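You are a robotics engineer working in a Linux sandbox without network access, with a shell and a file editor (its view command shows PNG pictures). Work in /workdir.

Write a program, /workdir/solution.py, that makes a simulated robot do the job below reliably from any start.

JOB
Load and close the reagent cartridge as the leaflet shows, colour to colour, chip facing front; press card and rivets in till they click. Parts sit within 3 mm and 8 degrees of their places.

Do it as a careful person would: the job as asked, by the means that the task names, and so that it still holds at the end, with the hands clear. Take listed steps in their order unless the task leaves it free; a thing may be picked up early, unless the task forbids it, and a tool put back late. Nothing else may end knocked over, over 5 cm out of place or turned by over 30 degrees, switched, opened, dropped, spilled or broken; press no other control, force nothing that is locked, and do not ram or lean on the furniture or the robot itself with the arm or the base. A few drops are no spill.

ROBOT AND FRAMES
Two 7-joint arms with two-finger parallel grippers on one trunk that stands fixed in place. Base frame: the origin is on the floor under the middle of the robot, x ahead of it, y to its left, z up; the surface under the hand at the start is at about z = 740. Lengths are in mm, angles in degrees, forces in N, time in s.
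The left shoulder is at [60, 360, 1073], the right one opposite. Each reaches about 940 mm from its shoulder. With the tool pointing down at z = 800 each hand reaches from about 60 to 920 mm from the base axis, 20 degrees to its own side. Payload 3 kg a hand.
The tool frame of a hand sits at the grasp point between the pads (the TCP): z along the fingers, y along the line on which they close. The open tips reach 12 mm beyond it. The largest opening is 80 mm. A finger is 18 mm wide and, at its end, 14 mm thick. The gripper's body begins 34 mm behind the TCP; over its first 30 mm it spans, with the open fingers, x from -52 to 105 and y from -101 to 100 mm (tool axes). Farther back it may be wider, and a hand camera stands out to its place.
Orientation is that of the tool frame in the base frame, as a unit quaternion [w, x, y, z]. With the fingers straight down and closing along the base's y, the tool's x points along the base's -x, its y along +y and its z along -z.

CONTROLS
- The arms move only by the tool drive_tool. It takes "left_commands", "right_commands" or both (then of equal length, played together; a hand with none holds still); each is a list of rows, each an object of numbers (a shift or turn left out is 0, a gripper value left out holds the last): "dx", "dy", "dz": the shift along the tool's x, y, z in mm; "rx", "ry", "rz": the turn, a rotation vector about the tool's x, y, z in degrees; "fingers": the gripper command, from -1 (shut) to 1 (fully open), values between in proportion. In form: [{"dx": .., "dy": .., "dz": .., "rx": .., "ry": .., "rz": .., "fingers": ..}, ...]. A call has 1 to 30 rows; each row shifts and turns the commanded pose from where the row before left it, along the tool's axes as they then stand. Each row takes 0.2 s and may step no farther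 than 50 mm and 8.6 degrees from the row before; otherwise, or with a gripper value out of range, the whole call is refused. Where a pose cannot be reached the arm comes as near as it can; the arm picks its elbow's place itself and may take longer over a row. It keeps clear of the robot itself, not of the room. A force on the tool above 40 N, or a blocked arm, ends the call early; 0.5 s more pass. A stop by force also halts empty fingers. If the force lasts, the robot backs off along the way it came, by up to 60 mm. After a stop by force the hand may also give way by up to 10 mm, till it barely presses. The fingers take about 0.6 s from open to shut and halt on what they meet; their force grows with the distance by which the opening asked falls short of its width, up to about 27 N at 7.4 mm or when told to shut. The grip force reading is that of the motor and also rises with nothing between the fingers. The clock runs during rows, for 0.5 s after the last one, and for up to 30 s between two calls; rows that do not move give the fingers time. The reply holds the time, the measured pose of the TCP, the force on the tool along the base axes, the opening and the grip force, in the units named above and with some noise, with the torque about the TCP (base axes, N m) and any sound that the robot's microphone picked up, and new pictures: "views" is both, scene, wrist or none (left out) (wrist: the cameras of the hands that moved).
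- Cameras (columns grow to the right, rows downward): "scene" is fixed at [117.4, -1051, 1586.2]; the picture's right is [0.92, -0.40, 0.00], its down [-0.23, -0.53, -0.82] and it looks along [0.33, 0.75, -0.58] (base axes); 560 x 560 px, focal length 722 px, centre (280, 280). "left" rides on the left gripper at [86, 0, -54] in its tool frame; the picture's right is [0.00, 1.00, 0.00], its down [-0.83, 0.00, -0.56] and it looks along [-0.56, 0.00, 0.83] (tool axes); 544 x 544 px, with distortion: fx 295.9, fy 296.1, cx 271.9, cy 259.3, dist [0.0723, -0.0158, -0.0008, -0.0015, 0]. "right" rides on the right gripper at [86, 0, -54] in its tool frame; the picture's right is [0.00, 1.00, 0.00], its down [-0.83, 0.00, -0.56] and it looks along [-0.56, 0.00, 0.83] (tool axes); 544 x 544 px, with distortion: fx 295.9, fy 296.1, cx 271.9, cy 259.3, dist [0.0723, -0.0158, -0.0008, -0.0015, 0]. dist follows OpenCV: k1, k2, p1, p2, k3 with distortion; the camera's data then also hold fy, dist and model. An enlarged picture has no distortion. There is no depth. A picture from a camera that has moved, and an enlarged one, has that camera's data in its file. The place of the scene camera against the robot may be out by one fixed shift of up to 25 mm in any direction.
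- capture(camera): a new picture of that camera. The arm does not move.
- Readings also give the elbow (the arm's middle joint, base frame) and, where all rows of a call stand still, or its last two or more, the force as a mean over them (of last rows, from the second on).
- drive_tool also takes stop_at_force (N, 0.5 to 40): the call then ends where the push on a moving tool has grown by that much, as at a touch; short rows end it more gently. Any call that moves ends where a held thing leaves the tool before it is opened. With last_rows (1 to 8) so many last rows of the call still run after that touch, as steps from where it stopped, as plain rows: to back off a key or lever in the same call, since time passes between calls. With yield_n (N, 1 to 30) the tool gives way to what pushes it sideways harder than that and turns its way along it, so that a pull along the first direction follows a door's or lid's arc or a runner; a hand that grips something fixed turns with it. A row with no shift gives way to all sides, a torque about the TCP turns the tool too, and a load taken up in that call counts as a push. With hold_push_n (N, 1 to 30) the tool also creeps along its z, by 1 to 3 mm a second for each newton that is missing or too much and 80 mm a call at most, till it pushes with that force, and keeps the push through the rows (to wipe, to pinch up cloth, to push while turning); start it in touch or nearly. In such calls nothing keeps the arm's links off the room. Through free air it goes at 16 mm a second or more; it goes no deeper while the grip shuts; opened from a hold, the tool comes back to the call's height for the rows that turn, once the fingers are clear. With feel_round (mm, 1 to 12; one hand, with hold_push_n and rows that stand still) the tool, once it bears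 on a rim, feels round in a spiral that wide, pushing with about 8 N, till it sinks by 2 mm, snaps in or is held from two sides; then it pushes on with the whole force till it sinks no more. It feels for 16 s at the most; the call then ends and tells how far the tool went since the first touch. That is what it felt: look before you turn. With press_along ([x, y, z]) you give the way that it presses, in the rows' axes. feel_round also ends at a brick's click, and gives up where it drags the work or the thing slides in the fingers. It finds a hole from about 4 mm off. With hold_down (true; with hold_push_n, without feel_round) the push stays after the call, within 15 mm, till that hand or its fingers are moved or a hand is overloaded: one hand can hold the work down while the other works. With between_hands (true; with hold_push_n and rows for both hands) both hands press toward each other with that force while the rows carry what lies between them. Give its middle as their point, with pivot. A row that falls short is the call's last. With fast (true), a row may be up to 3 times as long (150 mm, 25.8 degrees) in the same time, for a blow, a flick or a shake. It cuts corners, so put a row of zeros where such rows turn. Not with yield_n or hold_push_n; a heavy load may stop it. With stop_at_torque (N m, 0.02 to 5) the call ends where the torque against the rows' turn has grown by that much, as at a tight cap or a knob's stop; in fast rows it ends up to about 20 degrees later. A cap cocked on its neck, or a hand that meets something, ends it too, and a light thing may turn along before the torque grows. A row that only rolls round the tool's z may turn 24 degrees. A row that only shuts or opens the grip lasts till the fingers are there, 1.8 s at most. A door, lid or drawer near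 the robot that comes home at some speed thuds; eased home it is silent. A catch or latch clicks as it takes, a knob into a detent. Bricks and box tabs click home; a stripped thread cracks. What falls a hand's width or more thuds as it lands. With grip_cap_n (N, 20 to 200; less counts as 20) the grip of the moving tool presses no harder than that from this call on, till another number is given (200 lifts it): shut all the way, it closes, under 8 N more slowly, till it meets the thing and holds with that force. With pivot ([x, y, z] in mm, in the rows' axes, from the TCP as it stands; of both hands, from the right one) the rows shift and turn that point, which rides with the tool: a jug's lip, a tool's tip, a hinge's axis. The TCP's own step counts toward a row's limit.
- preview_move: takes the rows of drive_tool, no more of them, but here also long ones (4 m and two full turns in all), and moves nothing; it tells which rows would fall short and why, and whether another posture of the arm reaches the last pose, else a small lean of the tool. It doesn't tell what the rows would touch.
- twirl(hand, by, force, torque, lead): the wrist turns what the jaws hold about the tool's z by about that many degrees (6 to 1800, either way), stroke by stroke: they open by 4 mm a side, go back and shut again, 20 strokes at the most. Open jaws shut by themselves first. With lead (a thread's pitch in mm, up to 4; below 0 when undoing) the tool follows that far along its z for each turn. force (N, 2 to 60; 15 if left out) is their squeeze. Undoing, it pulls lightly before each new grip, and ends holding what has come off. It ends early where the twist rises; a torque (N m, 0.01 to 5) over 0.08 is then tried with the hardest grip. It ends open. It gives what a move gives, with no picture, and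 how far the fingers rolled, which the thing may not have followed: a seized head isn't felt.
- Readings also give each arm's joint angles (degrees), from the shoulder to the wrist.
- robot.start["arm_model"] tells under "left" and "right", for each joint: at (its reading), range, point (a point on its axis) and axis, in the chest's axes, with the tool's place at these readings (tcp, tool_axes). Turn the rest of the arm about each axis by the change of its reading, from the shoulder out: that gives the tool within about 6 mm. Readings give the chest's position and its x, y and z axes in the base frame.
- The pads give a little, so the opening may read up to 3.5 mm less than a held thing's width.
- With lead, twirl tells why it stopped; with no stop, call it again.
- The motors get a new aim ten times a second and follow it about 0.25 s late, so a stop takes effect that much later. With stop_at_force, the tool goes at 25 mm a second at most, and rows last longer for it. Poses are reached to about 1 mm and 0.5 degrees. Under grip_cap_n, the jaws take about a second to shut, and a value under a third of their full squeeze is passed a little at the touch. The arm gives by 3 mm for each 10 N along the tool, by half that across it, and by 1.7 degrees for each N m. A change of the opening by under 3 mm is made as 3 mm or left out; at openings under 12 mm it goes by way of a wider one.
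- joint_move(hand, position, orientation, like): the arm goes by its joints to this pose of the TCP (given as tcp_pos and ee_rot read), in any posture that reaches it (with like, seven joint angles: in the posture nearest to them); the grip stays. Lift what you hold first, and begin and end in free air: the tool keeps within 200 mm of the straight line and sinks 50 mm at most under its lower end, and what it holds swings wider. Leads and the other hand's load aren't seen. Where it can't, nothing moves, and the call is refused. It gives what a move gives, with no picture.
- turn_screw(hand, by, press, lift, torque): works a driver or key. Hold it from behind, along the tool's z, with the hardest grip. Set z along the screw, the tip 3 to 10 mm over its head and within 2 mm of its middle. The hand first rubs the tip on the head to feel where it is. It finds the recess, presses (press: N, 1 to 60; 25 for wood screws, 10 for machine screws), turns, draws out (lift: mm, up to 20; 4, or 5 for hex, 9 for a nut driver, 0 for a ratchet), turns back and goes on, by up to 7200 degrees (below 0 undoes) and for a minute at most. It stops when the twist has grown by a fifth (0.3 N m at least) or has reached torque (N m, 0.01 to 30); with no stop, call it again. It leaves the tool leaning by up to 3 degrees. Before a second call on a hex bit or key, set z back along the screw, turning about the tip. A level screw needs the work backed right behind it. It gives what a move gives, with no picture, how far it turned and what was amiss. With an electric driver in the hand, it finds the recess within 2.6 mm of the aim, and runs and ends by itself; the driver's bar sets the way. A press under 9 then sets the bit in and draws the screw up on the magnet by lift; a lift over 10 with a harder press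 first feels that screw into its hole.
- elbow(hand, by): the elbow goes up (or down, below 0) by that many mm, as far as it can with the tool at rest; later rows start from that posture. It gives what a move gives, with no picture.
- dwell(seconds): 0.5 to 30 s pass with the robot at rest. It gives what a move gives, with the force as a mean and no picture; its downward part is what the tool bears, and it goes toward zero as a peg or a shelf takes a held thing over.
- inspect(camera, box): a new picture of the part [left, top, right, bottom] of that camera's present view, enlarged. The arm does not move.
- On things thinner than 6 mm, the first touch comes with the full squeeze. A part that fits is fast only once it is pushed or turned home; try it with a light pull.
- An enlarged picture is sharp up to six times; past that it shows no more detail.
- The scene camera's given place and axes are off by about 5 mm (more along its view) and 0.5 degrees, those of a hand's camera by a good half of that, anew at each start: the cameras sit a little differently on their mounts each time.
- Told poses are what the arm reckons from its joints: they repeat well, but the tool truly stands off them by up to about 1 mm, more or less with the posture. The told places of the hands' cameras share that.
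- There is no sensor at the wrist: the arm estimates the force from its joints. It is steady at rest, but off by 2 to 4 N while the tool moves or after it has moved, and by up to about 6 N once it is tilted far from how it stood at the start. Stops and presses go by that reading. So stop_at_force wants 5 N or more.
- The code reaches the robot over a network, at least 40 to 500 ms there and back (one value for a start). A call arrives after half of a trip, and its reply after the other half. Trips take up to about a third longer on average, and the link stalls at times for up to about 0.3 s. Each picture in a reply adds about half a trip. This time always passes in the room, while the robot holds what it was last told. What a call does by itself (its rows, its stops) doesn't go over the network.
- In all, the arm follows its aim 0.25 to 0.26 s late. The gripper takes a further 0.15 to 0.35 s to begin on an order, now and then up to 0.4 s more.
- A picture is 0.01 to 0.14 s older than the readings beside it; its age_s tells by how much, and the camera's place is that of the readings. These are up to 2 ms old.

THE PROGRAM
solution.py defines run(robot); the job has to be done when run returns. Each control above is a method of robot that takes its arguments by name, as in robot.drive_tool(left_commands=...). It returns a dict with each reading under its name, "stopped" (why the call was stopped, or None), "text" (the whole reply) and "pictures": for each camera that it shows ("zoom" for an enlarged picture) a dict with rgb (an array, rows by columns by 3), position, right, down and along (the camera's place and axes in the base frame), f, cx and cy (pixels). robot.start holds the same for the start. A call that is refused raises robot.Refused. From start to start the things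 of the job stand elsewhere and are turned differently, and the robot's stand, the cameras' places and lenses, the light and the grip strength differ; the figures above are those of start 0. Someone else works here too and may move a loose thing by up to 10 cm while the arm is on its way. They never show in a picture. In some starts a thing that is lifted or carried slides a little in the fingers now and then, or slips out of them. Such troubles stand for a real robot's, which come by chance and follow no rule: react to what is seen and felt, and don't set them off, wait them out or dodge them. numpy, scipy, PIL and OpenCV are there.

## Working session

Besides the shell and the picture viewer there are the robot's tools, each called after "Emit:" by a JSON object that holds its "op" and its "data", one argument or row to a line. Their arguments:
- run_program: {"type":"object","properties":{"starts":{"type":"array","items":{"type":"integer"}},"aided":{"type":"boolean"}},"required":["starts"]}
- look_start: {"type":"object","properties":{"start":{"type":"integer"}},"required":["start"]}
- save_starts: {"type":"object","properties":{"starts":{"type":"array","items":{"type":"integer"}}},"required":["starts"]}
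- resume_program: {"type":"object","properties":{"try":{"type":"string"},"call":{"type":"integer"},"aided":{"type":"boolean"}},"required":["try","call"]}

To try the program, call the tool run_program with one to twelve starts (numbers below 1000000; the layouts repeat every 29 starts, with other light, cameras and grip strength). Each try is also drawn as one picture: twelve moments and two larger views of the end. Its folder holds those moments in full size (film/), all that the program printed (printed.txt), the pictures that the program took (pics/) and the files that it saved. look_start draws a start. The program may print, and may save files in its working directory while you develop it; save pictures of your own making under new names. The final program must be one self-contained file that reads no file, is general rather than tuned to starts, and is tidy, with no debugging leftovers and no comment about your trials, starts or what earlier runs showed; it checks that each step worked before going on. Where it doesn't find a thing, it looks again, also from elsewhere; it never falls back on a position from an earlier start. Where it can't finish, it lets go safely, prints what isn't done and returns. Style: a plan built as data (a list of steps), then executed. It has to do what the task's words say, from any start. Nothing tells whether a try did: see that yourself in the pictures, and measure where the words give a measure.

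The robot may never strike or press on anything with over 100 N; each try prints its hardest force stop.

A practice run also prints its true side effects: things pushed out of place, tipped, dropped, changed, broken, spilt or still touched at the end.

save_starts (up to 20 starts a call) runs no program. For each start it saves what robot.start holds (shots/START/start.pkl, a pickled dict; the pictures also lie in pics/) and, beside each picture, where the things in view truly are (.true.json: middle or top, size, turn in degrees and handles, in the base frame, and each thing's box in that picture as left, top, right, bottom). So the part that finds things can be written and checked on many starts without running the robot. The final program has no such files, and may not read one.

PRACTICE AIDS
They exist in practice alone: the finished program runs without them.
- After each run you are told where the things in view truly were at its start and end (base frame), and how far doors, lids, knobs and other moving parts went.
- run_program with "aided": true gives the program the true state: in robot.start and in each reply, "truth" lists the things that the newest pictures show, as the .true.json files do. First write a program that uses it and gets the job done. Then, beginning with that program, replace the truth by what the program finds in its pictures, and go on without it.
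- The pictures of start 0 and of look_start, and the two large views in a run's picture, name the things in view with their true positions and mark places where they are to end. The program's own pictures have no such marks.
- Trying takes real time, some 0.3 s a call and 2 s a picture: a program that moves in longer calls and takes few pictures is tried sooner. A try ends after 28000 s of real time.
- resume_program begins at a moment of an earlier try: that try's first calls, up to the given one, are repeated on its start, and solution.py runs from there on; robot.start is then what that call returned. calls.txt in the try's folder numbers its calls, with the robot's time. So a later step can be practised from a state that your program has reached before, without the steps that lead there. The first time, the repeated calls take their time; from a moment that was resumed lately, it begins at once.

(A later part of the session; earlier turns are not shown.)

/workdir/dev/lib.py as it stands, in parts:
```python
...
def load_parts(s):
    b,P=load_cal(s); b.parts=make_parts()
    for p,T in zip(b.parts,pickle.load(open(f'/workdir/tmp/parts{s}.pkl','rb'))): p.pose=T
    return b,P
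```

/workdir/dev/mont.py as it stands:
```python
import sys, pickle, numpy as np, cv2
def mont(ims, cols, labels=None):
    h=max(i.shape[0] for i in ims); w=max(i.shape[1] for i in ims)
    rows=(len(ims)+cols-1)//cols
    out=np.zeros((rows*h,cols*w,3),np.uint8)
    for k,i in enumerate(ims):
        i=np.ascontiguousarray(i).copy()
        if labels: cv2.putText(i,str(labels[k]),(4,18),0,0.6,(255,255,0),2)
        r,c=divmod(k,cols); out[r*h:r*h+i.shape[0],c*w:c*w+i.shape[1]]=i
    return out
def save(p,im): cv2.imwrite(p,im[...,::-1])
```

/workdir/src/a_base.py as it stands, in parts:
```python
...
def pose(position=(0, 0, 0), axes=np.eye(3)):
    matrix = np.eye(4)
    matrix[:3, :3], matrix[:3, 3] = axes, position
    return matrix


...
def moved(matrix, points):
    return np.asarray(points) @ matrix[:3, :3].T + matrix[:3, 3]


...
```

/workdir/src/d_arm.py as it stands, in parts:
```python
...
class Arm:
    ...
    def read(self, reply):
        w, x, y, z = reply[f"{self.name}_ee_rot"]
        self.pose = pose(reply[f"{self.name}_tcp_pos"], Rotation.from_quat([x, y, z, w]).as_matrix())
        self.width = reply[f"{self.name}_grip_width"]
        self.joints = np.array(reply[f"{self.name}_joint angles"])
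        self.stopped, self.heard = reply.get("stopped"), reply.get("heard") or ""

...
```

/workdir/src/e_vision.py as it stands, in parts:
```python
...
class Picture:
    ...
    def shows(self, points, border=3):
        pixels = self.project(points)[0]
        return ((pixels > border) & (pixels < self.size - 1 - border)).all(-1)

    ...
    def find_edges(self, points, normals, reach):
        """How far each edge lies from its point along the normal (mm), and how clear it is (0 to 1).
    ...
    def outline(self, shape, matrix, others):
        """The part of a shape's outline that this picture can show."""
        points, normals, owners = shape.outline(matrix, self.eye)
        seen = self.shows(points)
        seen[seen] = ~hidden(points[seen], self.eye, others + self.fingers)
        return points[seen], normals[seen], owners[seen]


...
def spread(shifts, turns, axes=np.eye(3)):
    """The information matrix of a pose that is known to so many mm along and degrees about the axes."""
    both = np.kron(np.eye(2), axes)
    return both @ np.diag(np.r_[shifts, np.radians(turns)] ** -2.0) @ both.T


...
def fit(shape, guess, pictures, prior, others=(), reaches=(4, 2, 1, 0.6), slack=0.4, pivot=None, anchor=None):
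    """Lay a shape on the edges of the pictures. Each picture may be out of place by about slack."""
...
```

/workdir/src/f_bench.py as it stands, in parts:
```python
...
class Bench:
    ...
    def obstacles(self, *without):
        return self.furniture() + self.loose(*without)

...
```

```bash
cd /workdir && cat > dev/resid.py <<'E'
exec(open('dev/lib.py').read())
from collections import defaultdict
KN=dict(vial=VIALS,tank=TANKS,tube=TUBES,card=CARDS,rivet=RIVETS)
acc={k:defaultdict(list) for k in KN}; Q=defaultdict(list)
for s in (0,1,2,4,5,11,14,18,20,23):
    b,P=load_parts(s); 
    for part in b.parts:
        nm=[n for n in KN if KN[n] is part.kind]
        if not nm or part.pose is None: continue
        nm=nm[0]; oth=b.obstacles(part); sh=part.shape
        V=[p for p in P['survey'] if p.shows(moved(part.pose,sh.centre),20)]
        f=fit(sh,part.pose,V,spread([2]*3,[3]*3),oth,(2,1,.8),slack=.6); Q[nm].append(f.quality)
        for p in V:
            g=fit(sh,f.pose,[p],spread([.5]*3,[.3]*3),oth,(1.5,.8),slack=.01)
            X,n,o=p.outline(sh,g.pose,oth); off,cl=p.find_edges(X,n,1.3); L=moved(inv(g.pose),X); nz=(n@g.pose[:3,:3])[:,2]
            for x,z,ow,of,c in zip(L,nz,o,off,cl): acc[nm][(int(ow),int(round(x[2])) if abs(z)>.2 else -99,int(np.sign(z)*(abs(z)>.2)))].append((of,c,z,np.hypot(*x[:2])))
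for nm in KN:
    print(nm,np.round(np.percentile(Q[nm],[0,50]),2)); N=sum(map(len,acc[nm].values()))
    for k,v in sorted(acc[nm].items()):
        v=np.array(v)
        if len(v)>N*.015: print('  own %d z %d up %d'%k,'share %.2f off %.2f clear %.2f nz %.2f r %.1f'%(len(v)/N,np.median(v[v[:,1]>.4,0]),v[:,1].mean(),v[:,2].mean(),v[:,3].mean()))
E
python3 dev/resid.py
```

```text
vial [0.66 0.78]
  own -1 z -99 up 0 share 0.06 off -0.03 clear 0.99 nz 0.00 r 4.5
  own -1 z 55 up -1 share 0.08 off 0.03 clear 0.99 nz -0.44 r 4.5
  own -1 z 55 up 1 share 0.08 off -0.04 clear 0.99 nz 0.45 r 4.5
  own 0 z -99 up 0 share 0.27 off 0.06 clear 0.92 nz -0.02 r 8.0
  own 0 z 3 up -1 share 0.07 off 0.06 clear 0.89 nz -0.35 r 8.0
  own 1 z -99 up 0 share 0.18 off -0.02 clear 0.99 nz -0.00 r 9.0
  own 1 z 41 up -1 share 0.12 off -0.52 clear 0.99 nz -0.45 r 9.0
  own 1 z 54 up 1 share 0.11 off -0.02 clear 0.99 nz 0.43 r 9.0
tank [0.7  0.82]
  own -1 z -99 up 0 share 0.06 off -0.02 clear 0.93 nz 0.00 r 8.0
  own -1 z 55 up -1 share 0.09 off 0.03 clear 0.93 nz -0.46 r 8.0
  own -1 z 55 up 1 share 0.09 off 0.01 clear 0.96 nz 0.46 r 8.0
  own 0 z -99 up 0 share 0.20 off 0.01 clear 0.97 nz -0.03 r 27.9
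  own 0 z 0 up -1 share 0.04 off -0.05 clear 0.99 nz -0.82 r 21.2
  own 0 z 1 up -1 share 0.09 off -0.02 clear 0.97 nz -0.39 r 23.3
  own 0 z 43 up 1 share 0.02 off -0.22 clear 0.94 nz 0.88 r 20.8
  own 1 z -99 up 0 share 0.13 off -0.11 clear 0.99 nz -0.01 r 24.6
  own 1 z 43 up -1 share 0.02 off -0.13 clear 0.99 nz -0.72 r 23.0
  own 1 z 44 up -1 share 0.10 off -0.26 clear 0.98 nz -0.40 r 23.2
  own 1 z 54 up 1 share 0.11 off -0.15 clear 0.98 nz 0.41 r 23.3
  own 1 z 55 up 1 share 0.05 off -0.09 clear 0.97 nz 0.76 r 22.5
tube [0.64 0.69]
  own -1 z -99 up 0 share 0.05 off 0.02 clear 0.56 nz -0.00 r 3.3
  own -1 z 45 up -1 share 0.09 off 0.06 clear 0.57 nz -0.48 r 3.3
  own -1 z 45 up 1 share 0.09 off -0.08 clear 0.81 nz 0.49 r 3.3
  own 0 z -99 up 0 share 0.25 off -0.03 clear 0.86 nz -0.01 r 5.5
  own 0 z 3 up -1 share 0.04 off 0.18 clear 0.89 nz -0.41 r 5.5
  own 1 z -99 up 0 share 0.19 off 0.11 clear 0.97 nz -0.00 r 6.5
  own 1 z 34 up -1 share 0.14 off -0.22 clear 0.93 nz -0.47 r 6.5
  own 1 z 44 up 1 share 0.14 off -0.03 clear 1.00 nz 0.49 r 6.5
card [0.7  0.78]
  own -1 z -99 up 0 share 0.14 off -0.03 clear 0.94 nz 0.00 r 5.5
  own -1 z 23 up -1 share 0.07 off -0.07 clear 0.99 nz -0.46 r 3.5
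  own -1 z 31 up -1 share 0.07 off -0.36 clear 0.97 nz -0.47 r 3.5
  own 0 z -99 up 0 share 0.39 off -0.17 clear 0.98 nz 0.01 r 14.3
  own 0 z 35 up 1 share 0.03 off 0.02 clear 0.94 nz 0.22 r 8.6
  own 0 z 36 up 1 share 0.30 off -0.01 clear 0.97 nz 0.45 r 8.5
rivet [0.61 0.76]
  own -1 z 25 up -1 share 0.04 off -0.04 clear 0.83 nz -0.75 r 7.0
  own -1 z 25 up 1 share 0.04 off -0.02 clear 0.93 nz 0.74 r 7.0
  own 0 z -99 up 0 share 0.18 off -0.02 clear 0.86 nz -0.00 r 3.0
  own 0 z 0 up -1 share 0.05 off -0.05 clear 0.92 nz -0.78 r 1.8
  own 0 z 1 up -1 share 0.02 off 0.06 clear 0.96 nz -0.37 r 2.2
  own 0 z 2 up -1 share 0.02 off 0.10 clear 0.95 nz -0.37 r 2.6
  own 0 z 13 up 1 share 0.03 off 0.03 clear 0.83 nz 0.88 r 3.0
  own 1 z -99 up 0 share 0.22 off -0.11 clear 0.93 nz -0.00 r 8.5
  own 1 z 13 up -1 share 0.17 off -0.04 clear 0.88 nz -0.86 r 8.5
  own 1 z 23 up 1 share 0.03 off -0.14 clear 0.90 nz 0.47 r 8.4
  own 1 z 24 up 1 share 0.02 off -0.09 clear 0.93 nz 0.60 r 7.8
  own 1 z 25 up 1 share 0.15 off -0.02 clear 0.96 nz 0.89 r 7.0
```

```bash
cd /workdir && ls -la src dev tests && wc -l src/*.py && cat src/a_base.py src/b_shapes.py
```

```text
dev:
total 64
drwxr-xr-x  2 agent agent 4096 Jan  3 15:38 .
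drwxr-xr-x 10 agent agent 4096 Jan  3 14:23 ..
-rw-r--r--  1 agent agent 4713 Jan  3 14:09 ba.py
-rw-r--r--  1 agent agent  321 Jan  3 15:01 build.py
-rw-r--r--  1 agent agent  618 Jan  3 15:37 calall.py
-rw-r--r--  1 agent agent  683 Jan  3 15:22 cands.py
-rw-r--r--  1 agent agent 1523 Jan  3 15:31 det.py
-rw-r--r--  1 agent agent 1542 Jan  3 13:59 handgrid.py
-rw-r--r--  1 agent agent 3379 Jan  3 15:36 lib.py
-rw-r--r--  1 agent agent  496 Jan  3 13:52 mont.py
-rw-r--r--  1 agent agent 2385 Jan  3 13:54 probe_lib.py
-rw-r--r--  1 agent agent 1347 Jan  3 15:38 resid.py
-rw-r--r--  1 agent agent  278 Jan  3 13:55 sh.py
-rw-r--r--  1 agent agent  338 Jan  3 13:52 truth.py
-rw-r--r--  1 agent agent  849 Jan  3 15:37 why.py

src:
total 84
drwxr-xr-x  2 agent agent  4096 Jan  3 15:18 .
drwxr-xr-x 10 agent agent  4096 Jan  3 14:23 ..
-rw-r--r--  1 agent agent  2088 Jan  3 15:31 a_base.py
-rw-r--r--  1 agent agent  7712 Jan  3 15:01 b_shapes.py
-rw-r--r--  1 agent agent  4905 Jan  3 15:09 c_models.py
-rw-r--r--  1 agent agent  2592 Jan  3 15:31 c_parts.py
-rw-r--r--  1 agent agent  9742 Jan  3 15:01 d_arm.py
-rw-r--r--  1 agent agent  8491 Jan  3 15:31 e_vision.py
-rw-r--r--  1 agent agent  6836 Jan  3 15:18 f_bench.py
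-rw-r--r--  1 agent agent  6083 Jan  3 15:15 g_setup.py
-rw-r--r--  1 agent agent 11178 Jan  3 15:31 h_search.py

tests:
total 28
drwxr-xr-x  2 agent agent 4096 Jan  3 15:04 .
drwxr-xr-x 10 agent agent 4096 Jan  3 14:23 ..
-rw-r--r--  1 agent agent 2566 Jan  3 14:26 arm0.py
-rw-r--r--  1 agent agent 1348 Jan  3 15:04 collect.py
-rw-r--r--  1 agent agent 1476 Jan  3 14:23 t1.py
-rw-r--r--  1 agent agent 3571 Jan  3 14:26 t2.py
-rw-r--r--  1 agent agent 2824 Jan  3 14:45 t3.py
   79 src/a_base.py
  182 src/b_shapes.py
   87 src/c_models.py
   55 src/c_parts.py
  182 src/d_arm.py
  170 src/e_vision.py
  140 src/f_bench.py
  103 src/g_setup.py
  198 src/h_search.py
 1196 total
"""Load and close the reagent cartridge.

Lengths are in mm, angles in degrees unless a name says otherwise, poses are 4 x 4 matrices.
"""
import itertools
from dataclasses import dataclass, field
from functools import cache, cached_property

import cv2
import numpy as np
from numpy.linalg import inv, norm
from scipy.optimize import linear_sum_assignment
from scipy.spatial.transform import Rotation


class Trouble(Exception):
    """A step did not work out; the text says what was seen or felt."""


# ---------------------------------------------------------------- poses

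UP = np.array([0.0, 0.0, 1.0])


def pose(position=(0, 0, 0), axes=np.eye(3)):
    matrix = np.eye(4)
    matrix[:3, :3], matrix[:3, 3] = axes, position
    return matrix


def shift(x=0.0, y=0.0, z=0.0):
    return pose((x, y, z))


def turn(axis, degrees):
    return pose(axes=Rotation.from_euler(axis, degrees, degrees=True).as_matrix())


def raised(matrix, height):
    return shift(z=height) @ matrix


def moved(matrix, points):
    return np.asarray(points) @ matrix[:3, :3].T + matrix[:3, 3]


def unit(vectors):
    return vectors / np.maximum(norm(vectors, axis=-1, keepdims=True), 1e-9)


def rotation_vector(axes):
    return Rotation.from_matrix(axes).as_rotvec(degrees=True)


def angle(a, b):
    return np.degrees(np.arccos(np.clip(unit(a) @ unit(b), -1, 1)))


def heading(vector):
    return np.degrees(np.arctan2(vector[1], vector[0]))


def gap(a, b):
    """Distance and angle between two poses."""
    return norm(a[:3, 3] - b[:3, 3]), norm(rotation_vector(a[:3, :3].T @ b[:3, :3]))


def between(a, b, share):
    part = Rotation.from_rotvec(share * rotation_vector(a[:3, :3].T @ b[:3, :3]), degrees=True)
    return pose(a[:3, 3] + share * (b[:3, 3] - a[:3, 3]), a[:3, :3] @ part.as_matrix())


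def nudged(matrix, change, pivot):
    """The pose after a small shift (change[:3]) and turn (change[3:], radians) about the pivot."""
    axes = Rotation.from_rotvec(change[3:]).as_matrix()
    return pose(pivot + change[:3] - axes @ pivot, axes) @ matrix


FINGERS_DOWN = turn("y", 180)


# ---------------------------------------------------------------- shapes

def circle(count):
    turns = np.linspace(0, 2 * np.pi, count, endpoint=False)
    return np.c_[np.cos(turns), np.sin(turns), np.zeros(count)]


FACINGS = np.r_[circle(16), [UP, -UP]]


class Solid:
    """A convex body, given by its corners."""

    def __init__(self, corners, paint=None, axes=np.eye(3)):
        self.corners, self.paint, self.axes = corners, paint, axes
        self.low, self.high = corners.min(0), corners.max(0)
        self.centre = (self.low + self.high) / 2
        self.radius = norm(self.high - self.centre)

    def at(self, matrix):
        return Solid(moved(matrix, self.corners), self.paint, matrix[:3, :3] @ self.axes)

    def bounds(self, normals):
        return normals, (self.corners @ normals.T).max(0)

    @cached_property
    def faces(self):
        return self.bounds(FACINGS @ self.axes.T)

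    @cached_property
    def roof(self):
        """The faces that bound the body and all the space under it."""
        normals = np.r_[FACINGS @ self.axes.T, [UP]]
        normals = np.r_[normals[normals[:, 2] > 0.01], normals * [1, 1, 0]]
        normals = unit(normals[norm(normals, axis=1) > 0.1])
        return self.bounds(np.unique(normals.round(3), axis=0))

    def clearance(self, points):
        """How far points stay from the body when they come straight from above."""
        normals, offsets = self.roof
        return (points @ normals.T - offsets).max(-1)

    def hides(self, points, eye, shrink=0.3):
        """Whether the body lies between each point and the eye."""
        normals, offsets = self.faces
        outside = points @ normals.T - offsets + shrink
        rate = (eye - points) @ normals.T
        cut = -outside / np.where(abs(rate) < 1e-9, 1e-9, rate)
        enter = np.where(rate <= -1e-9, cut, 0).max(1)
        return enter < np.where(rate > -1e-9, cut, 1).min(1)

    def silhouette(self, eye, spacing):
        """Points of the outline seen from the eye, and the outward normals there."""
        rays = self.corners - eye
        ahead = unit(self.centre - eye)
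        side = unit(np.cross(ahead, [0.8, 0.6, 0.01]))
        flat = rays @ np.c_[side, np.cross(ahead, side)] / np.maximum(rays @ ahead, 1)[:, None]
        ring = rays[cv2.convexHull(flat.astype("f4"), returnPoints=False)[:, 0]]
        onward = np.roll(ring, -1, axis=0)
        lengths = np.linalg.norm(np.cross(onward - ring, unit(ring)), axis=1) + 1e-6
        ends = np.cumsum(lengths)
        places = np.arange(spacing / 2, ends[-1], spacing)
        edge = np.searchsorted(ends, places)
        share = ((ends[edge] - places) / lengths[edge])[:, None]
        points = eye + share * ring[edge] + (1 - share) * onward[edge]
        return points, unit(np.cross(onward, ring))[edge]

    def skin(self, spacing):
        """Points spread over the surface."""
        local = self.corners @ self.axes
        lines = [np.linspace(a, b, int(np.ceil((b - a) / spacing)) + 1) for a, b in zip(local.min(0), local.max(0))]
        points = np.array(list(itertools.product(*lines))) @ self.axes.T
        normals, offsets = self.faces
        for _ in range(2):
            excess = points @ normals.T - offsets
            points = points - np.maximum(excess.max(1), 0)[:, None] * normals[excess.argmax(1)]
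        return points[(points @ normals.T - offsets).max(1) > -0.3 * spacing]


def block(x, y, z, paint=None, rounding=0.0):
    signs = np.array(list(itertools.product((-1, 1), repeat=3)))
    core = np.array(list(itertools.product(x, y, z)), float) - rounding * signs
    bulges = unit(np.array(list(itertools.product((0, 1, 2), repeat=3)))[1:]) if rounding else np.zeros((1, 3))
    return Solid((core[:, None] + rounding * signs[:, None] * bulges).reshape(-1, 3), paint)


def skin(solids, spacing):
    """Points about that far apart on the outside of the solids."""
    points = np.concatenate([solid.skin(spacing) for solid in solids])
    for solid in solids:
        normals, offsets = solid.faces
        points = points[(points @ normals.T - offsets).max(1) > -0.3 * spacing]
    return points[np.unique(np.floor(points / (0.6 * spacing)), axis=0, return_index=True)[1]]


def turned(profile, paint=None, x=0.0, y=0.0):
    """A body of revolution about an upright axis; the profile lists (radius, height)."""
    return Solid(np.concatenate([radius * circle(32) + [x, y, z] for radius, z in profile]), paint)


@dataclass
class Mark:
    """A line on a face. It shows where its face looks at the eye and its wall does not."""
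    points: np.ndarray
    tangents: np.ndarray
    face: np.ndarray
    walls: np.ndarray = None


def ring(x, y, z, radius, hole=False):
    spokes = circle(int(np.clip(4 * radius, 16, 40)))
    return Mark(radius * spokes + [x, y, z], np.cross(UP, spokes), UP, -spokes if hole else None)


def stroke(start, end, face, count=8):
    points = np.linspace(start, end, 2 * count + 1)[1::2]
    return Mark(points, np.tile(unit(points[-1] - points[0]), (count, 1)), np.array(face, float))


def hidden(points, eye, solids):
    """Whether any of the solids lies between each point and the eye."""
    covered = np.zeros(len(points), bool)
    if len(points) and solids:
        middle = points.mean(0)
        sight = unit(eye - middle)
        offsets = np.array([solid.centre for solid in solids]) - middle
        aside = norm(offsets - np.maximum(offsets @ sight, 0)[:, None] * sight, axis=1)
        spread = norm(points - middle, axis=1).max()
        for solid, distance in zip(solids, aside):
            if distance < solid.radius + spread:
                covered |= solid.hides(points, eye)
    return covered


@dataclass(eq=False)
class Shape:
    """Solids and marks that move together. Solids without paint only hide things and stand in the way."""
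    solids: list
    marks: list = field(default_factory=list)
    spacing: float = 2.0

    def at(self, matrix):
        return [solid.at(matrix) for solid in self.solids]

    @cached_property
    def corners(self):
        return np.concatenate([solid.corners for solid in self.solids])

    @cached_property
    def centre(self):
        return (self.corners.min(0) + self.corners.max(0)) / 2

    @cached_property
    def radius(self):
        return norm(self.corners - self.centre, axis=1).max()

    @cached_property
    def skin(self):
        return skin(self.solids, max(3, self.radius / 10))

    def outline(self, matrix, eye, spacing=None):
        """The edges seen from the eye: points, their normals across the line of sight, and the solid of each."""
        eye = moved(inv(matrix), eye)
        pieces = []
        for index, solid in enumerate(self.solids):
            if solid.paint:
                points, normals = solid.silhouette(eye, spacing or self.spacing)
                seen = ~hidden(points, eye, self.solids[:index] + self.solids[index + 1:])
                pieces.append(np.c_[points, normals, np.full(len(points), index)][seen])
        lines = [np.zeros((0, 7))]
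        for mark in self.marks:
            sight = unit(eye - mark.points)
            seen = sight @ mark.face > 0.25
            if mark.walls is not None:
                seen &= (sight * mark.walls).sum(1) < 0
            lines.append(np.c_[mark.points, unit(np.cross(mark.tangents, sight)), np.full(len(sight), -1)][seen])
        lines = np.concatenate(lines)
        lines = lines[~hidden(lines[:, :3] + 0.5 * unit(eye - lines[:, :3]), eye, self.solids)]
        edges = np.concatenate(pieces + [lines[::int(np.ceil((spacing or self.spacing) / self.spacing))]])
        return moved(matrix, edges[:, :3]), edges[:, 3:6] @ matrix[:3, :3].T, edges[:, 6].astype(int)
```

```bash
cd /workdir && cat src/c_models.py src/c_parts.py
```

```text
# ---------------------------------------------------------------- what there is
# Bench axes: from the middle of the cartridge's underside to the right, to the back and up.

TABLE_HEIGHT = 740.0
MAT_THICKNESS = 8.0
WELL_TOP = 35.2
POST_TOP = 64.3
WELLS = {colour: (12 + 28 * column, row)
         for row, colours in ((27, "red orange yellow green"), (-27, "blue purple pink brown"))
         for column, colour in enumerate(colours.split())}
BAYS = {"teal": (-94, 14), "black": (-60, 14), "cream": (-26, 14)}
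SOCKET = (-88, -36)
SLOT = (-42, -38)
POSTS = {"front left": (-121, -40), "back left": (-121, 40), "front right": (121, -28), "back right": (121, 28)}
VIAL_HOLES = [(182 + 42 * column, row) for row in (-96, -54) for column in range(4)]
RIVET_HOLES = [(-185 - 40 * column, -170) for column in range(4)]
TUBE_STAND = (-180, -95)
CARD_STAND = (-265, -95)
RING_COLOURS = {"red": (215, 75, 70), "orange": (230, 140, 80), "yellow": (225, 200, 80), "green": (80, 190, 110),
                "blue": (80, 135, 215), "purple": (155, 110, 210), "pink": (230, 140, 180), "brown": (160, 110, 70)}

CARTRIDGE = Shape(
    [block((-130, 130), (-50, 50), (0, 4)),
     block((-4, 112), (-47, 47), (0, 35)),
     block((-111, -9), (-22, 45), (0, 35)),
     block((-60, -24), (-43, -33), (0, 32.5)),
     turned([(9, 0), (9, 35)], None, *SOCKET),
     *[turned([(7.5, 0), (7.5, 60)], None, *post) for post in POSTS.values()],
     *[turned([(5.2, 60), (5.2, POST_TOP)], None, *post) for post in POSTS.values()]],
    [*[ring(*well, WELL_TOP, 13) for well in WELLS.values()],
     *[ring(*post, POST_TOP, 3.25) for post in POSTS.values()],
     ring(*SOCKET, 35, 5.8, hole=True)])

TABLE = block((-900, 900), (-265, 450), (-40, -MAT_THICKNESS))
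MAT = block((-340, 340), (-224, 80), (-MAT_THICKNESS, 0))
PARTITION = block((-900, 900), (420, 450), (0, 450))
FIXTURES = Shape(
    [block((160, 330), (-118, -32), (0, 20)),
     block((-326, -164), (-191, -149), (0, 16.2)),
     block((-194, -166), (-109, -81), (0, 16)),
     block((-284, -246), (-101, -89), (0, 10)),
     *[block((u - 16, u + 16), (v - 16, v + 16), (0, 8)) for u in (-121, 121) for v in (-41, 41)],
     block((-620, -400), (130, 330), (-8, 40))],
    [*[ring(*hole, 20, 8.3, hole=True) for hole in VIAL_HOLES],
     *[ring(*hole, 16.2, 3.25, hole=True) for hole in RIVET_HOLES]])

LEAFLET = Shape([block((-211.5, 211.5), (0, 3), (0, 303), "light").at(turn("x", -30))], spacing=8)

VIAL = Shape([turned([(6, 0), (8, 3), (8, 41)], "light"), turned([(9, 41), (9, 54), (8, 55)], "vivid")],
             [ring(0, 0, 55, 4.5)])
TANK = Shape([block((-14, 14), (-28, 28), (0, 43), "light", 1.5), block((-14, 14), (-28, 28), (43, 55), "any", 1.5)],
             [ring(0, 0, 55, 8)], spacing=3)
TUBE = Shape([turned([(3.5, 0), (5.5, 3), (5.5, 34)], "any"), turned([(6.5, 34), (6.5, 44), (5.5, 45)], "light")],
             [ring(0, 0, 45, 3.3)], spacing=1.5)
CARD = Shape([block((-15, 15), (-2, 2), (0, 36), "vivid", 0.8)],
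             [*[stroke((x, -2.3, 23), (x, -2.3, 31), (0, -1, 0), 4) for x in (-5, 5)],
              *[stroke((-5, -2.3, z), (5, -2.3, z), (0, -1, 0), 4) for z in (23, 31)]])
RIVET = Shape([turned([(1.8, 0), (3, 3), (3, 13)], "dark"), turned([(8.5, 13), (8.5, 23), (7, 25)], "dark")],
              [ring(0, 0, 25, 7)], spacing=1.2)
COVER = Shape([block((-130, 130), (-50, 50), (0, 4), "light"), block((-7.5, 44.5), (-7, 7), (4, 24))],
              [*[ring(*well, 4, 6.5, hole=True) for well in WELLS.values()],
               *[ring(*bay, 4, 11, hole=True) for bay in BAYS.values()],
               *[ring(*post, 4, 5.8, hole=True) for post in POSTS.values()],
               ring(*SOCKET, 4, 5, hole=True)], spacing=6)

# The hand, in tool axes. A finger is given from its pad's face outward.
FINGER = [block((-9, 9), (0, 14), (-6, 12)), block((-9, 9), (8, 18), (-12, -6)),
          block((-10, 10), (8, 22), (-18, -12)), block((-11, 11), (4, 25), (-34, -18))]
PALM = [block((-18, 18), (-101, 101), (-50, -34)), block((-26, 26), (-101, 101), (-110, -50)),
        block((-52, -26), (-16, 16), (-82, -45)), block((26, 87), (-13, 13), (-100, -70)),
        block((-12, 14), (-13, 13), (-30, 0)).at(shift(85, 0, -57) @ turn("y", -34)),
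        turned([(46, -295), (46, -110)]), block((-30, 30), (-100, 100), (-165, -110))]
PAD = Shape([], [stroke((8.8, 9.3, -3), (8.8, 9.3, 8), (1, 0, 0), 12),
                 stroke((8.8, 2, -5.65), (8.8, 8, -5.65), (1, 0, 0)),
                 stroke((-6, 8.2, -5.65), (6, 8.2, -5.65), (0, 0, -1), 12),
                 stroke((-8.8, 2, -5.65), (-8.8, 7, -5.65), (0, 0, -1))])


def finger_poses(opening):
    return [np.diag([1.0, side, 1, 1]) @ shift(y=opening / 2) for side in (1, -1)]


def fingers(tool, opening):
    """The parts of the hand that its own camera sees."""
    return [solid.at(tool @ matrix) for matrix in finger_poses(opening) for solid in FINGER] + [PALM[0].at(tool)]


# ---------------------------------------------------------------- the parts

UPRIGHT, ON_SIDE, ON_EDGE, ON_HEAD = np.eye(4), turn("y", 90), turn("x", 90), turn("y", 180)


@dataclass(eq=False)
class Kind:
    """What parts of one sort share."""
    shape: Shape
    symmetry: int        # the least turn about its own axis, in degrees, that leaves it alike; 0 if it is round
    rests: list          # the attitudes in which it is searched for, the likelier first
    lookalikes: list     # turns about its middle that leave its outline much the same
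    holders: list        # the holes and stands, in bench axes, that hold it upright
    step: int = 2        # how finely pictures are searched for it


END_FOR_END = [UPRIGHT, ON_HEAD]
COVERS = Kind(COVER, 360, [UPRIGHT], [UPRIGHT, turn("z", 180)], [], step=6)
TANKS = Kind(TANK, 180, [UPRIGHT, ON_SIDE], [turn("x", 90 * count) for count in range(4)], [], step=3)
VIALS = Kind(VIAL, 0, [UPRIGHT, turn("y", 88.5)], END_FOR_END, [shift(*hole, 2) for hole in VIAL_HOLES])
TUBES = Kind(TUBE, 0, [UPRIGHT, turn("y", 88.5)], END_FOR_END, [shift(*TUBE_STAND, 2)])
CARDS = Kind(CARD, 360, [UPRIGHT, ON_EDGE], [a @ b for a in END_FOR_END for b in (UPRIGHT, turn("z", 180))],
             [shift(*CARD_STAND)])
RIVETS = Kind(RIVET, 0, [ON_SIDE, ON_HEAD], [UPRIGHT], [shift(*hole, 3.2) for hole in RIVET_HOLES])
KINDS = [COVERS, TANKS, VIALS, TUBES, CARDS, RIVETS]

CAP_COLOURS = {"red": (204, 63, 50), "orange": (205, 117, 46), "yellow": (210, 184, 65), "green": (50, 140, 72),
               "blue": (44, 99, 165), "purple": (126, 86, 176), "pink": (227, 142, 167), "brown": (112, 75, 42),
               "teal": (33, 135, 131), "black": (32, 36, 35), "cream": (215, 207, 180)}


@dataclass(eq=False)
class Part:
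    """One part: where it belongs (bench axes), and where it is as far as that is known (base axes)."""
    name: str
    kind: Kind
    seat: np.ndarray
    colour: tuple = None
    pose: np.ndarray = None
    seated: bool = False

    @property
    def shape(self):
        return self.kind.shape


def make_parts():
    return [*[Part(f"{colour} tank", TANKS, shift(*bay, 4.7), CAP_COLOURS[colour]) for colour, bay in BAYS.items()],
            *[Part(f"{colour} vial", VIALS, shift(*well, 4.7), CAP_COLOURS[colour]) for colour, well in WELLS.items()],
            Part("chip card", CARDS, shift(*SLOT, 20)),
            Part("library tube", TUBES, shift(*SOCKET, 15)),
            Part("cover", COVERS, shift(z=60)),
            *[Part(f"{corner} rivet", RIVETS, shift(*post, POST_TOP - 13)) for corner, post in POSTS.items()]]
```

```bash
cd /workdir && cat src/d_arm.py src/f_bench.py
```

```text
# ---------------------------------------------------------------- arms

ROW_KEYS = ("dx", "dy", "dz", "rx", "ry", "rz", "fingers")


def tool_heading(tool):
    """The hand's turn about the upright, 0 with the camera toward the robot."""
    return np.degrees(np.arctan2(-tool[..., 0, 1], tool[..., 1, 1]))


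def line(start, end, step):
    """Poses from the start to the end, each within one row of the one before."""
    distance, turned_by = gap(start, end)
    count = int(max(distance / step, turned_by / 8.4)) + 1
    return [between(start, end, (index + 1) / count) for index in range(count)]


class Arm:
    """One arm with its gripper and camera."""

    def __init__(self, robot, name):
        self.robot, self.name = robot, name
        start, model = robot.start, robot.start["arm_model"][name]
        chest = pose(start["chest position"], np.transpose(start["chest axes"]))
        self.joint_points = moved(chest, model["point"])
        self.joint_axes = unit(np.array(model["axis"]) @ chest[:3, :3].T)
        self.zero_joints, self.limits = np.array(model["at"]), np.array(model["range"]).T
        self.zero_tool = chest @ pose(model["tcp"], Rotation.from_matrix(np.transpose(model["tool_axes"])).as_matrix())
        self.shoulder = self.joint_points[0]
        self.read(start)
        self.aim, self.opening = self.pose, 80.0
        self.mount = inv(pose(self.pose[:3, 3], self.zero_tool[:3, :3])) @ camera_pose(start["pictures"][name])
        self.lens = start["pictures"][name]
        self.correction = np.eye(4)
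        self.parked = False

    def read(self, reply):
        w, x, y, z = reply[f"{self.name}_ee_rot"]
        self.pose = pose(reply[f"{self.name}_tcp_pos"], Rotation.from_quat([x, y, z, w]).as_matrix())
        self.width = reply[f"{self.name}_grip_width"]
        self.joints = np.array(reply[f"{self.name}_joint angles"])
        self.stopped, self.heard = reply.get("stopped"), reply.get("heard") or ""

    def is_at(self, target):
        distance, turned_by = gap(self.pose, target)
        return distance < 4 and turned_by < 2

    def kinematics(self, joints):
        """For rows of joint angles: the tool's poses, and a point and the direction of each joint's axis."""
        axes, origin = np.tile(np.eye(3), (len(joints), 1, 1)), 0
        points, directions = [], []
        for point, axis, turns in zip(self.joint_points, self.joint_axes, np.radians(joints - self.zero_joints).T):
            points.append(origin + axes @ point)
            directions.append(axes @ axis)
            cross, turns = np.cross(np.eye(3), axis), turns[:, None, None]
            axes = axes @ (np.eye(3) + np.sin(turns) * cross + (1 - np.cos(turns)) * (cross @ cross))
            origin = points[-1] - axes @ point
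        links = np.tile(np.eye(4), (len(joints), 1, 1))
        links[:, :3, :3], links[:, :3, 3] = axes, origin
        return links @ self.zero_tool, np.stack(points, 1), np.stack(directions, 1)

    def bearing(self, tools):
        """The direction of the tool as seen from the shoulder."""
        return heading((tools[..., :3, 3] - self.shoulder).T)

    def roll(self, tools):
        """The last joint's angle if the tool pointed down."""
        middle = self.limits[:, 6].mean()
        roll = np.sign(self.joint_axes[6, 2]) * (tool_heading(tools) - self.bearing(tools))
        return (roll - middle + 180) % 360 - 180 + middle

    def upright(self, position, roll):
        """The pose with the fingers straight down and the last joint at that angle, or near its limit."""
        roll = np.clip(roll, *(self.limits[:, 6] + [8, -8]))
        turned_by = self.bearing(pose(position)) + np.sign(self.joint_axes[6, 2]) * roll
        return pose(position) @ turn("z", turned_by) @ FINGERS_DOWN

    def route(self, target, height, detour):
        """Poses that lead to above the target at that height, the fingers down for any long way or turn."""
        start, end = (raised(matrix, height - matrix[2, 3]) for matrix in (self.aim, target))
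        first, last = self.roll(start), self.roll(end)
        first += 360 * np.round((self.joints[6] - first) / 360)
        distance, turned_by = gap(start, end)
        if distance < 150 and turned_by < 40 and abs(last - first) < 60 and not np.any(detour):
            return [start, end]
        shares = np.linspace(0, 1, 2 + int(abs(last - first) / 60))
        places = start[:3, 3] + np.outer(shares, end[:3, 3] - start[:3, 3]) + detour
        return [start, *map(self.upright, places, first + shares * (last - first)), end]

    def postures(self, tools):
        """For each pose: the joint angles, how awkward they are (inf: out of reach), and points of the forearm."""
        joints = np.tile([0.0, 25, 0, 110, 0, 45, 0], (len(tools), 1))
        joints[:, 0] = self.bearing(tools) * np.sign(self.joint_axes[0, 2])
        joints[:, 6] = self.roll(tools)
        low, high = self.limits
        for _ in range(22):
            reached, points, directions = self.kinematics(joints)
            shifts = (tools[:, :3, 3] - reached[:, :3, 3]) / 300
            turns = np.cross(reached[:, :3, :3], tools[:, :3, :3], axis=1).sum(2) / 2
            error = np.c_[shifts, turns]
            size = norm(error, axis=1)
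            error *= np.minimum(1, 0.3 / (size + 1e-9))[:, None]
            columns = np.concatenate([np.cross(directions, reached[:, None, :3, 3] - points) / 300, directions], 2)
            ease = np.radians(np.maximum(low + 25 - joints, 0) - np.maximum(joints - high + 25, 0)) * 0.3
            ease[:, 2] -= 0.04 * np.radians(joints[:, 2])
            wanted = error - np.einsum("nji,nj->ni", columns, ease)
            gram = columns.transpose(0, 2, 1) @ columns + 2e-3 * np.eye(6)
            joints = joints + np.degrees(ease + (columns @ np.linalg.solve(gram, wanted[..., None]))[..., 0])
            joints = np.clip(joints, low, high)
        room = np.minimum(joints - low, high - joints)
        room[:, 3] = np.minimum(room[:, 3] + 5, joints[:, 3] - 28)
        awkward = (np.maximum(1 - room / 35, 0) ** 2).sum(1) * 3 + (joints[:, 2] / 70) ** 2
        awkward[(size > 0.01) | (room.min(1) < 6)] = np.inf
        shares = np.linspace(0, 1, 6)[None, :, None]
        return joints, awkward, points[:, 4:5] * (1 - shares) + points[:, 3:4] * shares

    def call(self, rows, **options):
        """Play rows. The robot's own aim drifts from the one kept here, so that is drawn toward the reading."""
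        heard = ""
        for first in range(0, len(rows), 30):
            self.read(self.robot.drive_tool(**{f"{self.name}_commands": rows[first:first + 30]}, **options))
            heard += str(self.heard)
            if self.stopped:
                break
        distance, turned_by = gap(self.aim, self.pose)
        astray = self.stopped or distance > 1.5 or turned_by > 1
        self.aim, self.heard = between(self.aim, self.pose, 1 if astray else 0.4), heard
        self.parked = False

    def drive(self, *targets, step=40.0, **options):
        """Go along straight lines through the poses; None is a short pause."""
        rows = []
        for target in targets:
            for onward in [self.aim] if target is None else line(self.aim, target, step):
                change, self.aim = inv(self.aim) @ onward, onward
                numbers = [*change[:3, 3], *rotation_vector(change[:3, :3]), self.opening / 40 - 1]
                rows.append(dict(zip(ROW_KEYS, map(float, numbers))))
        self.call(rows, **options)

    def feel(self, target, force=8.0, step=4.0):
        """Go slowly to the pose, or till something is touched; tells how far short the tool stayed."""
        self.drive(target, step=step, stop_at_force=force)
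        return gap(self.pose, target)[0]

    def press(self, force, rows=6, **options):
        """Push straight down, whichever way the tool leans."""
        along = (self.pose[:3, :3].T @ -UP).tolist()
        self.call([{}] * rows, hold_push_n=float(force), press_along=along, **options)
        self.aim = self.pose

    def rise(self, height):
        """Go straight up to that height. The first step is long: after a push the robot's aim lies deep."""
        for _ in range(3):
            if height - self.pose[2, 3] > 3:
                self.drive(raised(self.aim, height - self.aim[2, 3]), step=49)

    def set_opening(self, opening):
        self.opening = float(np.clip(opening, 0, 80))
        self.call([{"fingers": self.opening / 40 - 1}])

    def jump(self, target, joints):
        """Change over to another posture by the joints."""
        x, y, z, w = Rotation.from_matrix(target[:3, :3]).as_quat().tolist()
        self.read(self.robot.joint_move(hand=self.name, position=target[:3, 3].tolist(),
                                        orientation=[w, x, y, z], like=joints.tolist()))
        self.aim = self.pose

    def picture(self, target=None, radius=None):
        """A picture of the ball of that radius about the target, or of all that the camera sees."""
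        size = self.lens["rgb"].shape[0]
        half, middle = size / 2, np.full(2, size / 2)
        if target is not None:
            point = moved(inv(self.pose @ self.mount @ self.correction), target)
            flat = point[:2] / point[2]
            half = np.clip(self.lens["f"] * radius * norm(point) / point[2] ** 2, size / 12, size / 2)
            middle = flat * (1 + self.lens["dist"][0] * (flat @ flat)) * self.lens["f"] + [self.lens["cx"], self.lens["cy"]]
        side = 2 * int(half)
        left, top = np.clip(middle - side / 2, 0, size - side).astype(int).tolist()
        reply = self.robot.inspect(camera=self.name, box=[left, top, left + side, top + side])
        return Picture(reply["pictures"]["zoom"], self)


# ---------------------------------------------------------------- getting about

FINGER_SKIN, PALM_SKIN, WRIST_SKIN = skin(FINGER, 4), skin(PALM[:5], 10), skin(PALM[5:], 20)
CRUISE_HEIGHT = 100.0


def hand_skin(opening):
    """Points on the hand in tool axes, and the room that each of them needs."""
    pieces = [(moved(matrix, FINGER_SKIN), 0.7) for matrix in finger_poses(opening)] + [(PALM_SKIN, 4), (WRIST_SKIN, 14)]
    return (np.concatenate([points for points, _ in pieces]),
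            np.concatenate([np.full(len(points), float(room)) for points, room in pieces]))


def crowding(points, needs, obstacles, comfort=5.0):
    """For each row of points, how tight it is among the obstacles: 0 with room to spare, inf with too little."""
    count, width = points.shape[:2]
    tightness, points = np.zeros(count), points.reshape(-1, 3)
    needs = np.broadcast_to(needs, (count, width)).ravel()
    reach = needs + comfort
    depth = points[:, 2] - reach
    places = np.arange(len(points))
    for solid in sorted(obstacles, key=lambda solid: -solid.high[2]):
        places = places[(depth[places] < solid.high[2]) & np.isfinite(tightness)[places // width]]
        near = places
        for axis in (0, 1):
            values = points[near, axis]
            near = near[(values > solid.low[axis] - reach[near]) & (values < solid.high[axis] + reach[near])]
        if len(near):
            room = np.full(count, comfort)
            np.minimum.at(room, near // width, solid.clearance(points[near]) - needs[near])
            tightness += np.where(room < 0, np.inf, (1 - room / comfort) ** 2)
    return tightness


def carried(tools, points):
    """The points as they lie with each of the poses."""
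    return points @ tools[:, :3, :3].transpose(0, 2, 1) + tools[:, None, :3, 3]


class Bench:
    """What is known of the work place, and how the hands get about in it."""

    def __init__(self, robot, parts):
        self.robot, self.parts = robot, parts
        self.arms = [Arm(robot, name) for name in ("left", "right")]
        self.frame = self.leaflet = None

    def point(self, u, v, w=0.0):
        return moved(self.frame, (u, v, w))

    def local(self, points):
        return moved(inv(self.frame), points)

    def furniture(self):
        if self.frame is None:
            return []
        fixed = [solid.at(self.frame) for solid in (TABLE, MAT, PARTITION, *FIXTURES.solids, *CARTRIDGE.solids)]
        return fixed + (LEAFLET.at(self.leaflet) if self.leaflet is not None else [])

    def loose(self, *without):
        return [solid for part in self.parts if part.pose is not None and part not in without
                for solid in part.shape.at(part.pose)]

    def obstacles(self, *without):
        return self.furniture() + self.loose(*without)

    def floor(self, point, solids):
        """The height of what lies under the point, edges aside."""
        below = [solid.high[2] for solid in solids
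                 if norm(solid.centre[:2] - point[:2]) < solid.radius and solid.clearance(point * [1, 1, 0]) < -2]
        return max(below, default=0.0)

    def effort(self, arm, tools, obstacles):
        """How awkward each pose is for the arm itself; inf where it cannot take it."""
        _, awkward, forearm = arm.postures(tools)
        return awkward + crowding(forearm, 72.0, obstacles, comfort=40.0)

    def park(self, arm):
        if not arm.parked:
            side = np.sign(arm.shoulder[1])
            self.travel(arm, arm.upright([340, 520 * side, 1060], arm.roll(arm.aim)), alone=False)
            arm.parked = True

    def travel(self, arm, target, load=np.zeros((0, 3)), alone=True):
        """Bring the tool to the pose from above, with the load (points in tool axes) clear of everything."""
        if alone:
            self.park(self.arms[arm is self.arms[0]])
        points, needs = hand_skin(arm.opening)
        points, needs = np.r_[points, load], np.r_[needs, np.zeros(len(load))] + 12
        obstacles = self.obstacles()
        lowest = max(arm.aim[2, 3], target[2, 3], TABLE_HEIGHT + CRUISE_HEIGHT)
        for lift, back in sorted(itertools.product((0, 15, 35, 60, 100, 160, 240), (0, 70, 150)), key=sum):
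            route = arm.route(target, lowest + lift, [-back, 0, 0])
            tools = np.array([route[0]] + [step for a, b in zip(route, route[1:]) for step in line(a, b, 20)])
            if np.isfinite(crowding(carried(tools, points), needs, obstacles)).all():
                if np.isfinite(crowding(arm.postures(tools)[2], 70.0, obstacles)).all():
                    break
        else:
            raise Trouble(f"the {arm.name} hand finds no free way")
        if route[0][2, 3] - arm.aim[2, 3] > 3:
            route.insert(1, None)
        arm.drive(*route, None, target, None)
        if not arm.stopped and not arm.is_at(target):
            self.change_posture(arm, target)
        if arm.stopped or not arm.is_at(target):
            raise Trouble(f"the {arm.name} hand did not get to its place ({arm.stopped or 'out of reach'})")

    def change_posture(self, arm, target):
        """Unwind an arm that got stuck in its posture, high above the bench."""
        above = raised(target, TABLE_HEIGHT + 380 - target[2, 3])
        arm.rise(above[2, 3])
        try:
            arm.jump(above, arm.postures(above[None])[0][0])
        except self.robot.Refused as refusal:
            raise Trouble(f"the {arm.name} arm cannot change its posture") from refusal
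        arm.drive(target, None)

    def viewpoint(self, arm, target, distance, roll):
        """The pose with the fingers down from which the camera sees the target well clear of them."""
        ahead = arm.mount[:3, 3] + distance * turn("y", -20)[:3, 2]
        tool = arm.upright(target, roll)
        return tool @ shift(*-ahead)

    def look(self, target, radius, roll=0.0, distance=250.0, arm=None):
        """A picture of the target from above, the hand turned by about that much."""
        obstacles, choices = self.obstacles(), []
        for candidate in [arm] if arm else self.arms:
            offsets = np.array(list(itertools.product((0, 20, -20, 45, -45), (0, 50, 110))))
            tools = np.array([self.viewpoint(candidate, target, distance + farther, roll + aside) for aside, farther in offsets])
            points, needs = hand_skin(80)
            costs = (self.effort(candidate, tools, obstacles) + crowding(carried(tools, points), needs + 15, obstacles)
                     + abs(offsets) @ [0.04, 0.01] + 0.7 * candidate.parked)
            choices.append((costs.min(), candidate, tools[costs.argmin()]))
        cost, arm, tool = min(choices, key=lambda choice: choice[0])
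        if not np.isfinite(cost):
            raise Trouble("no hand can look there")
        self.travel(arm, tool)
        return arm.picture(target, radius)
```

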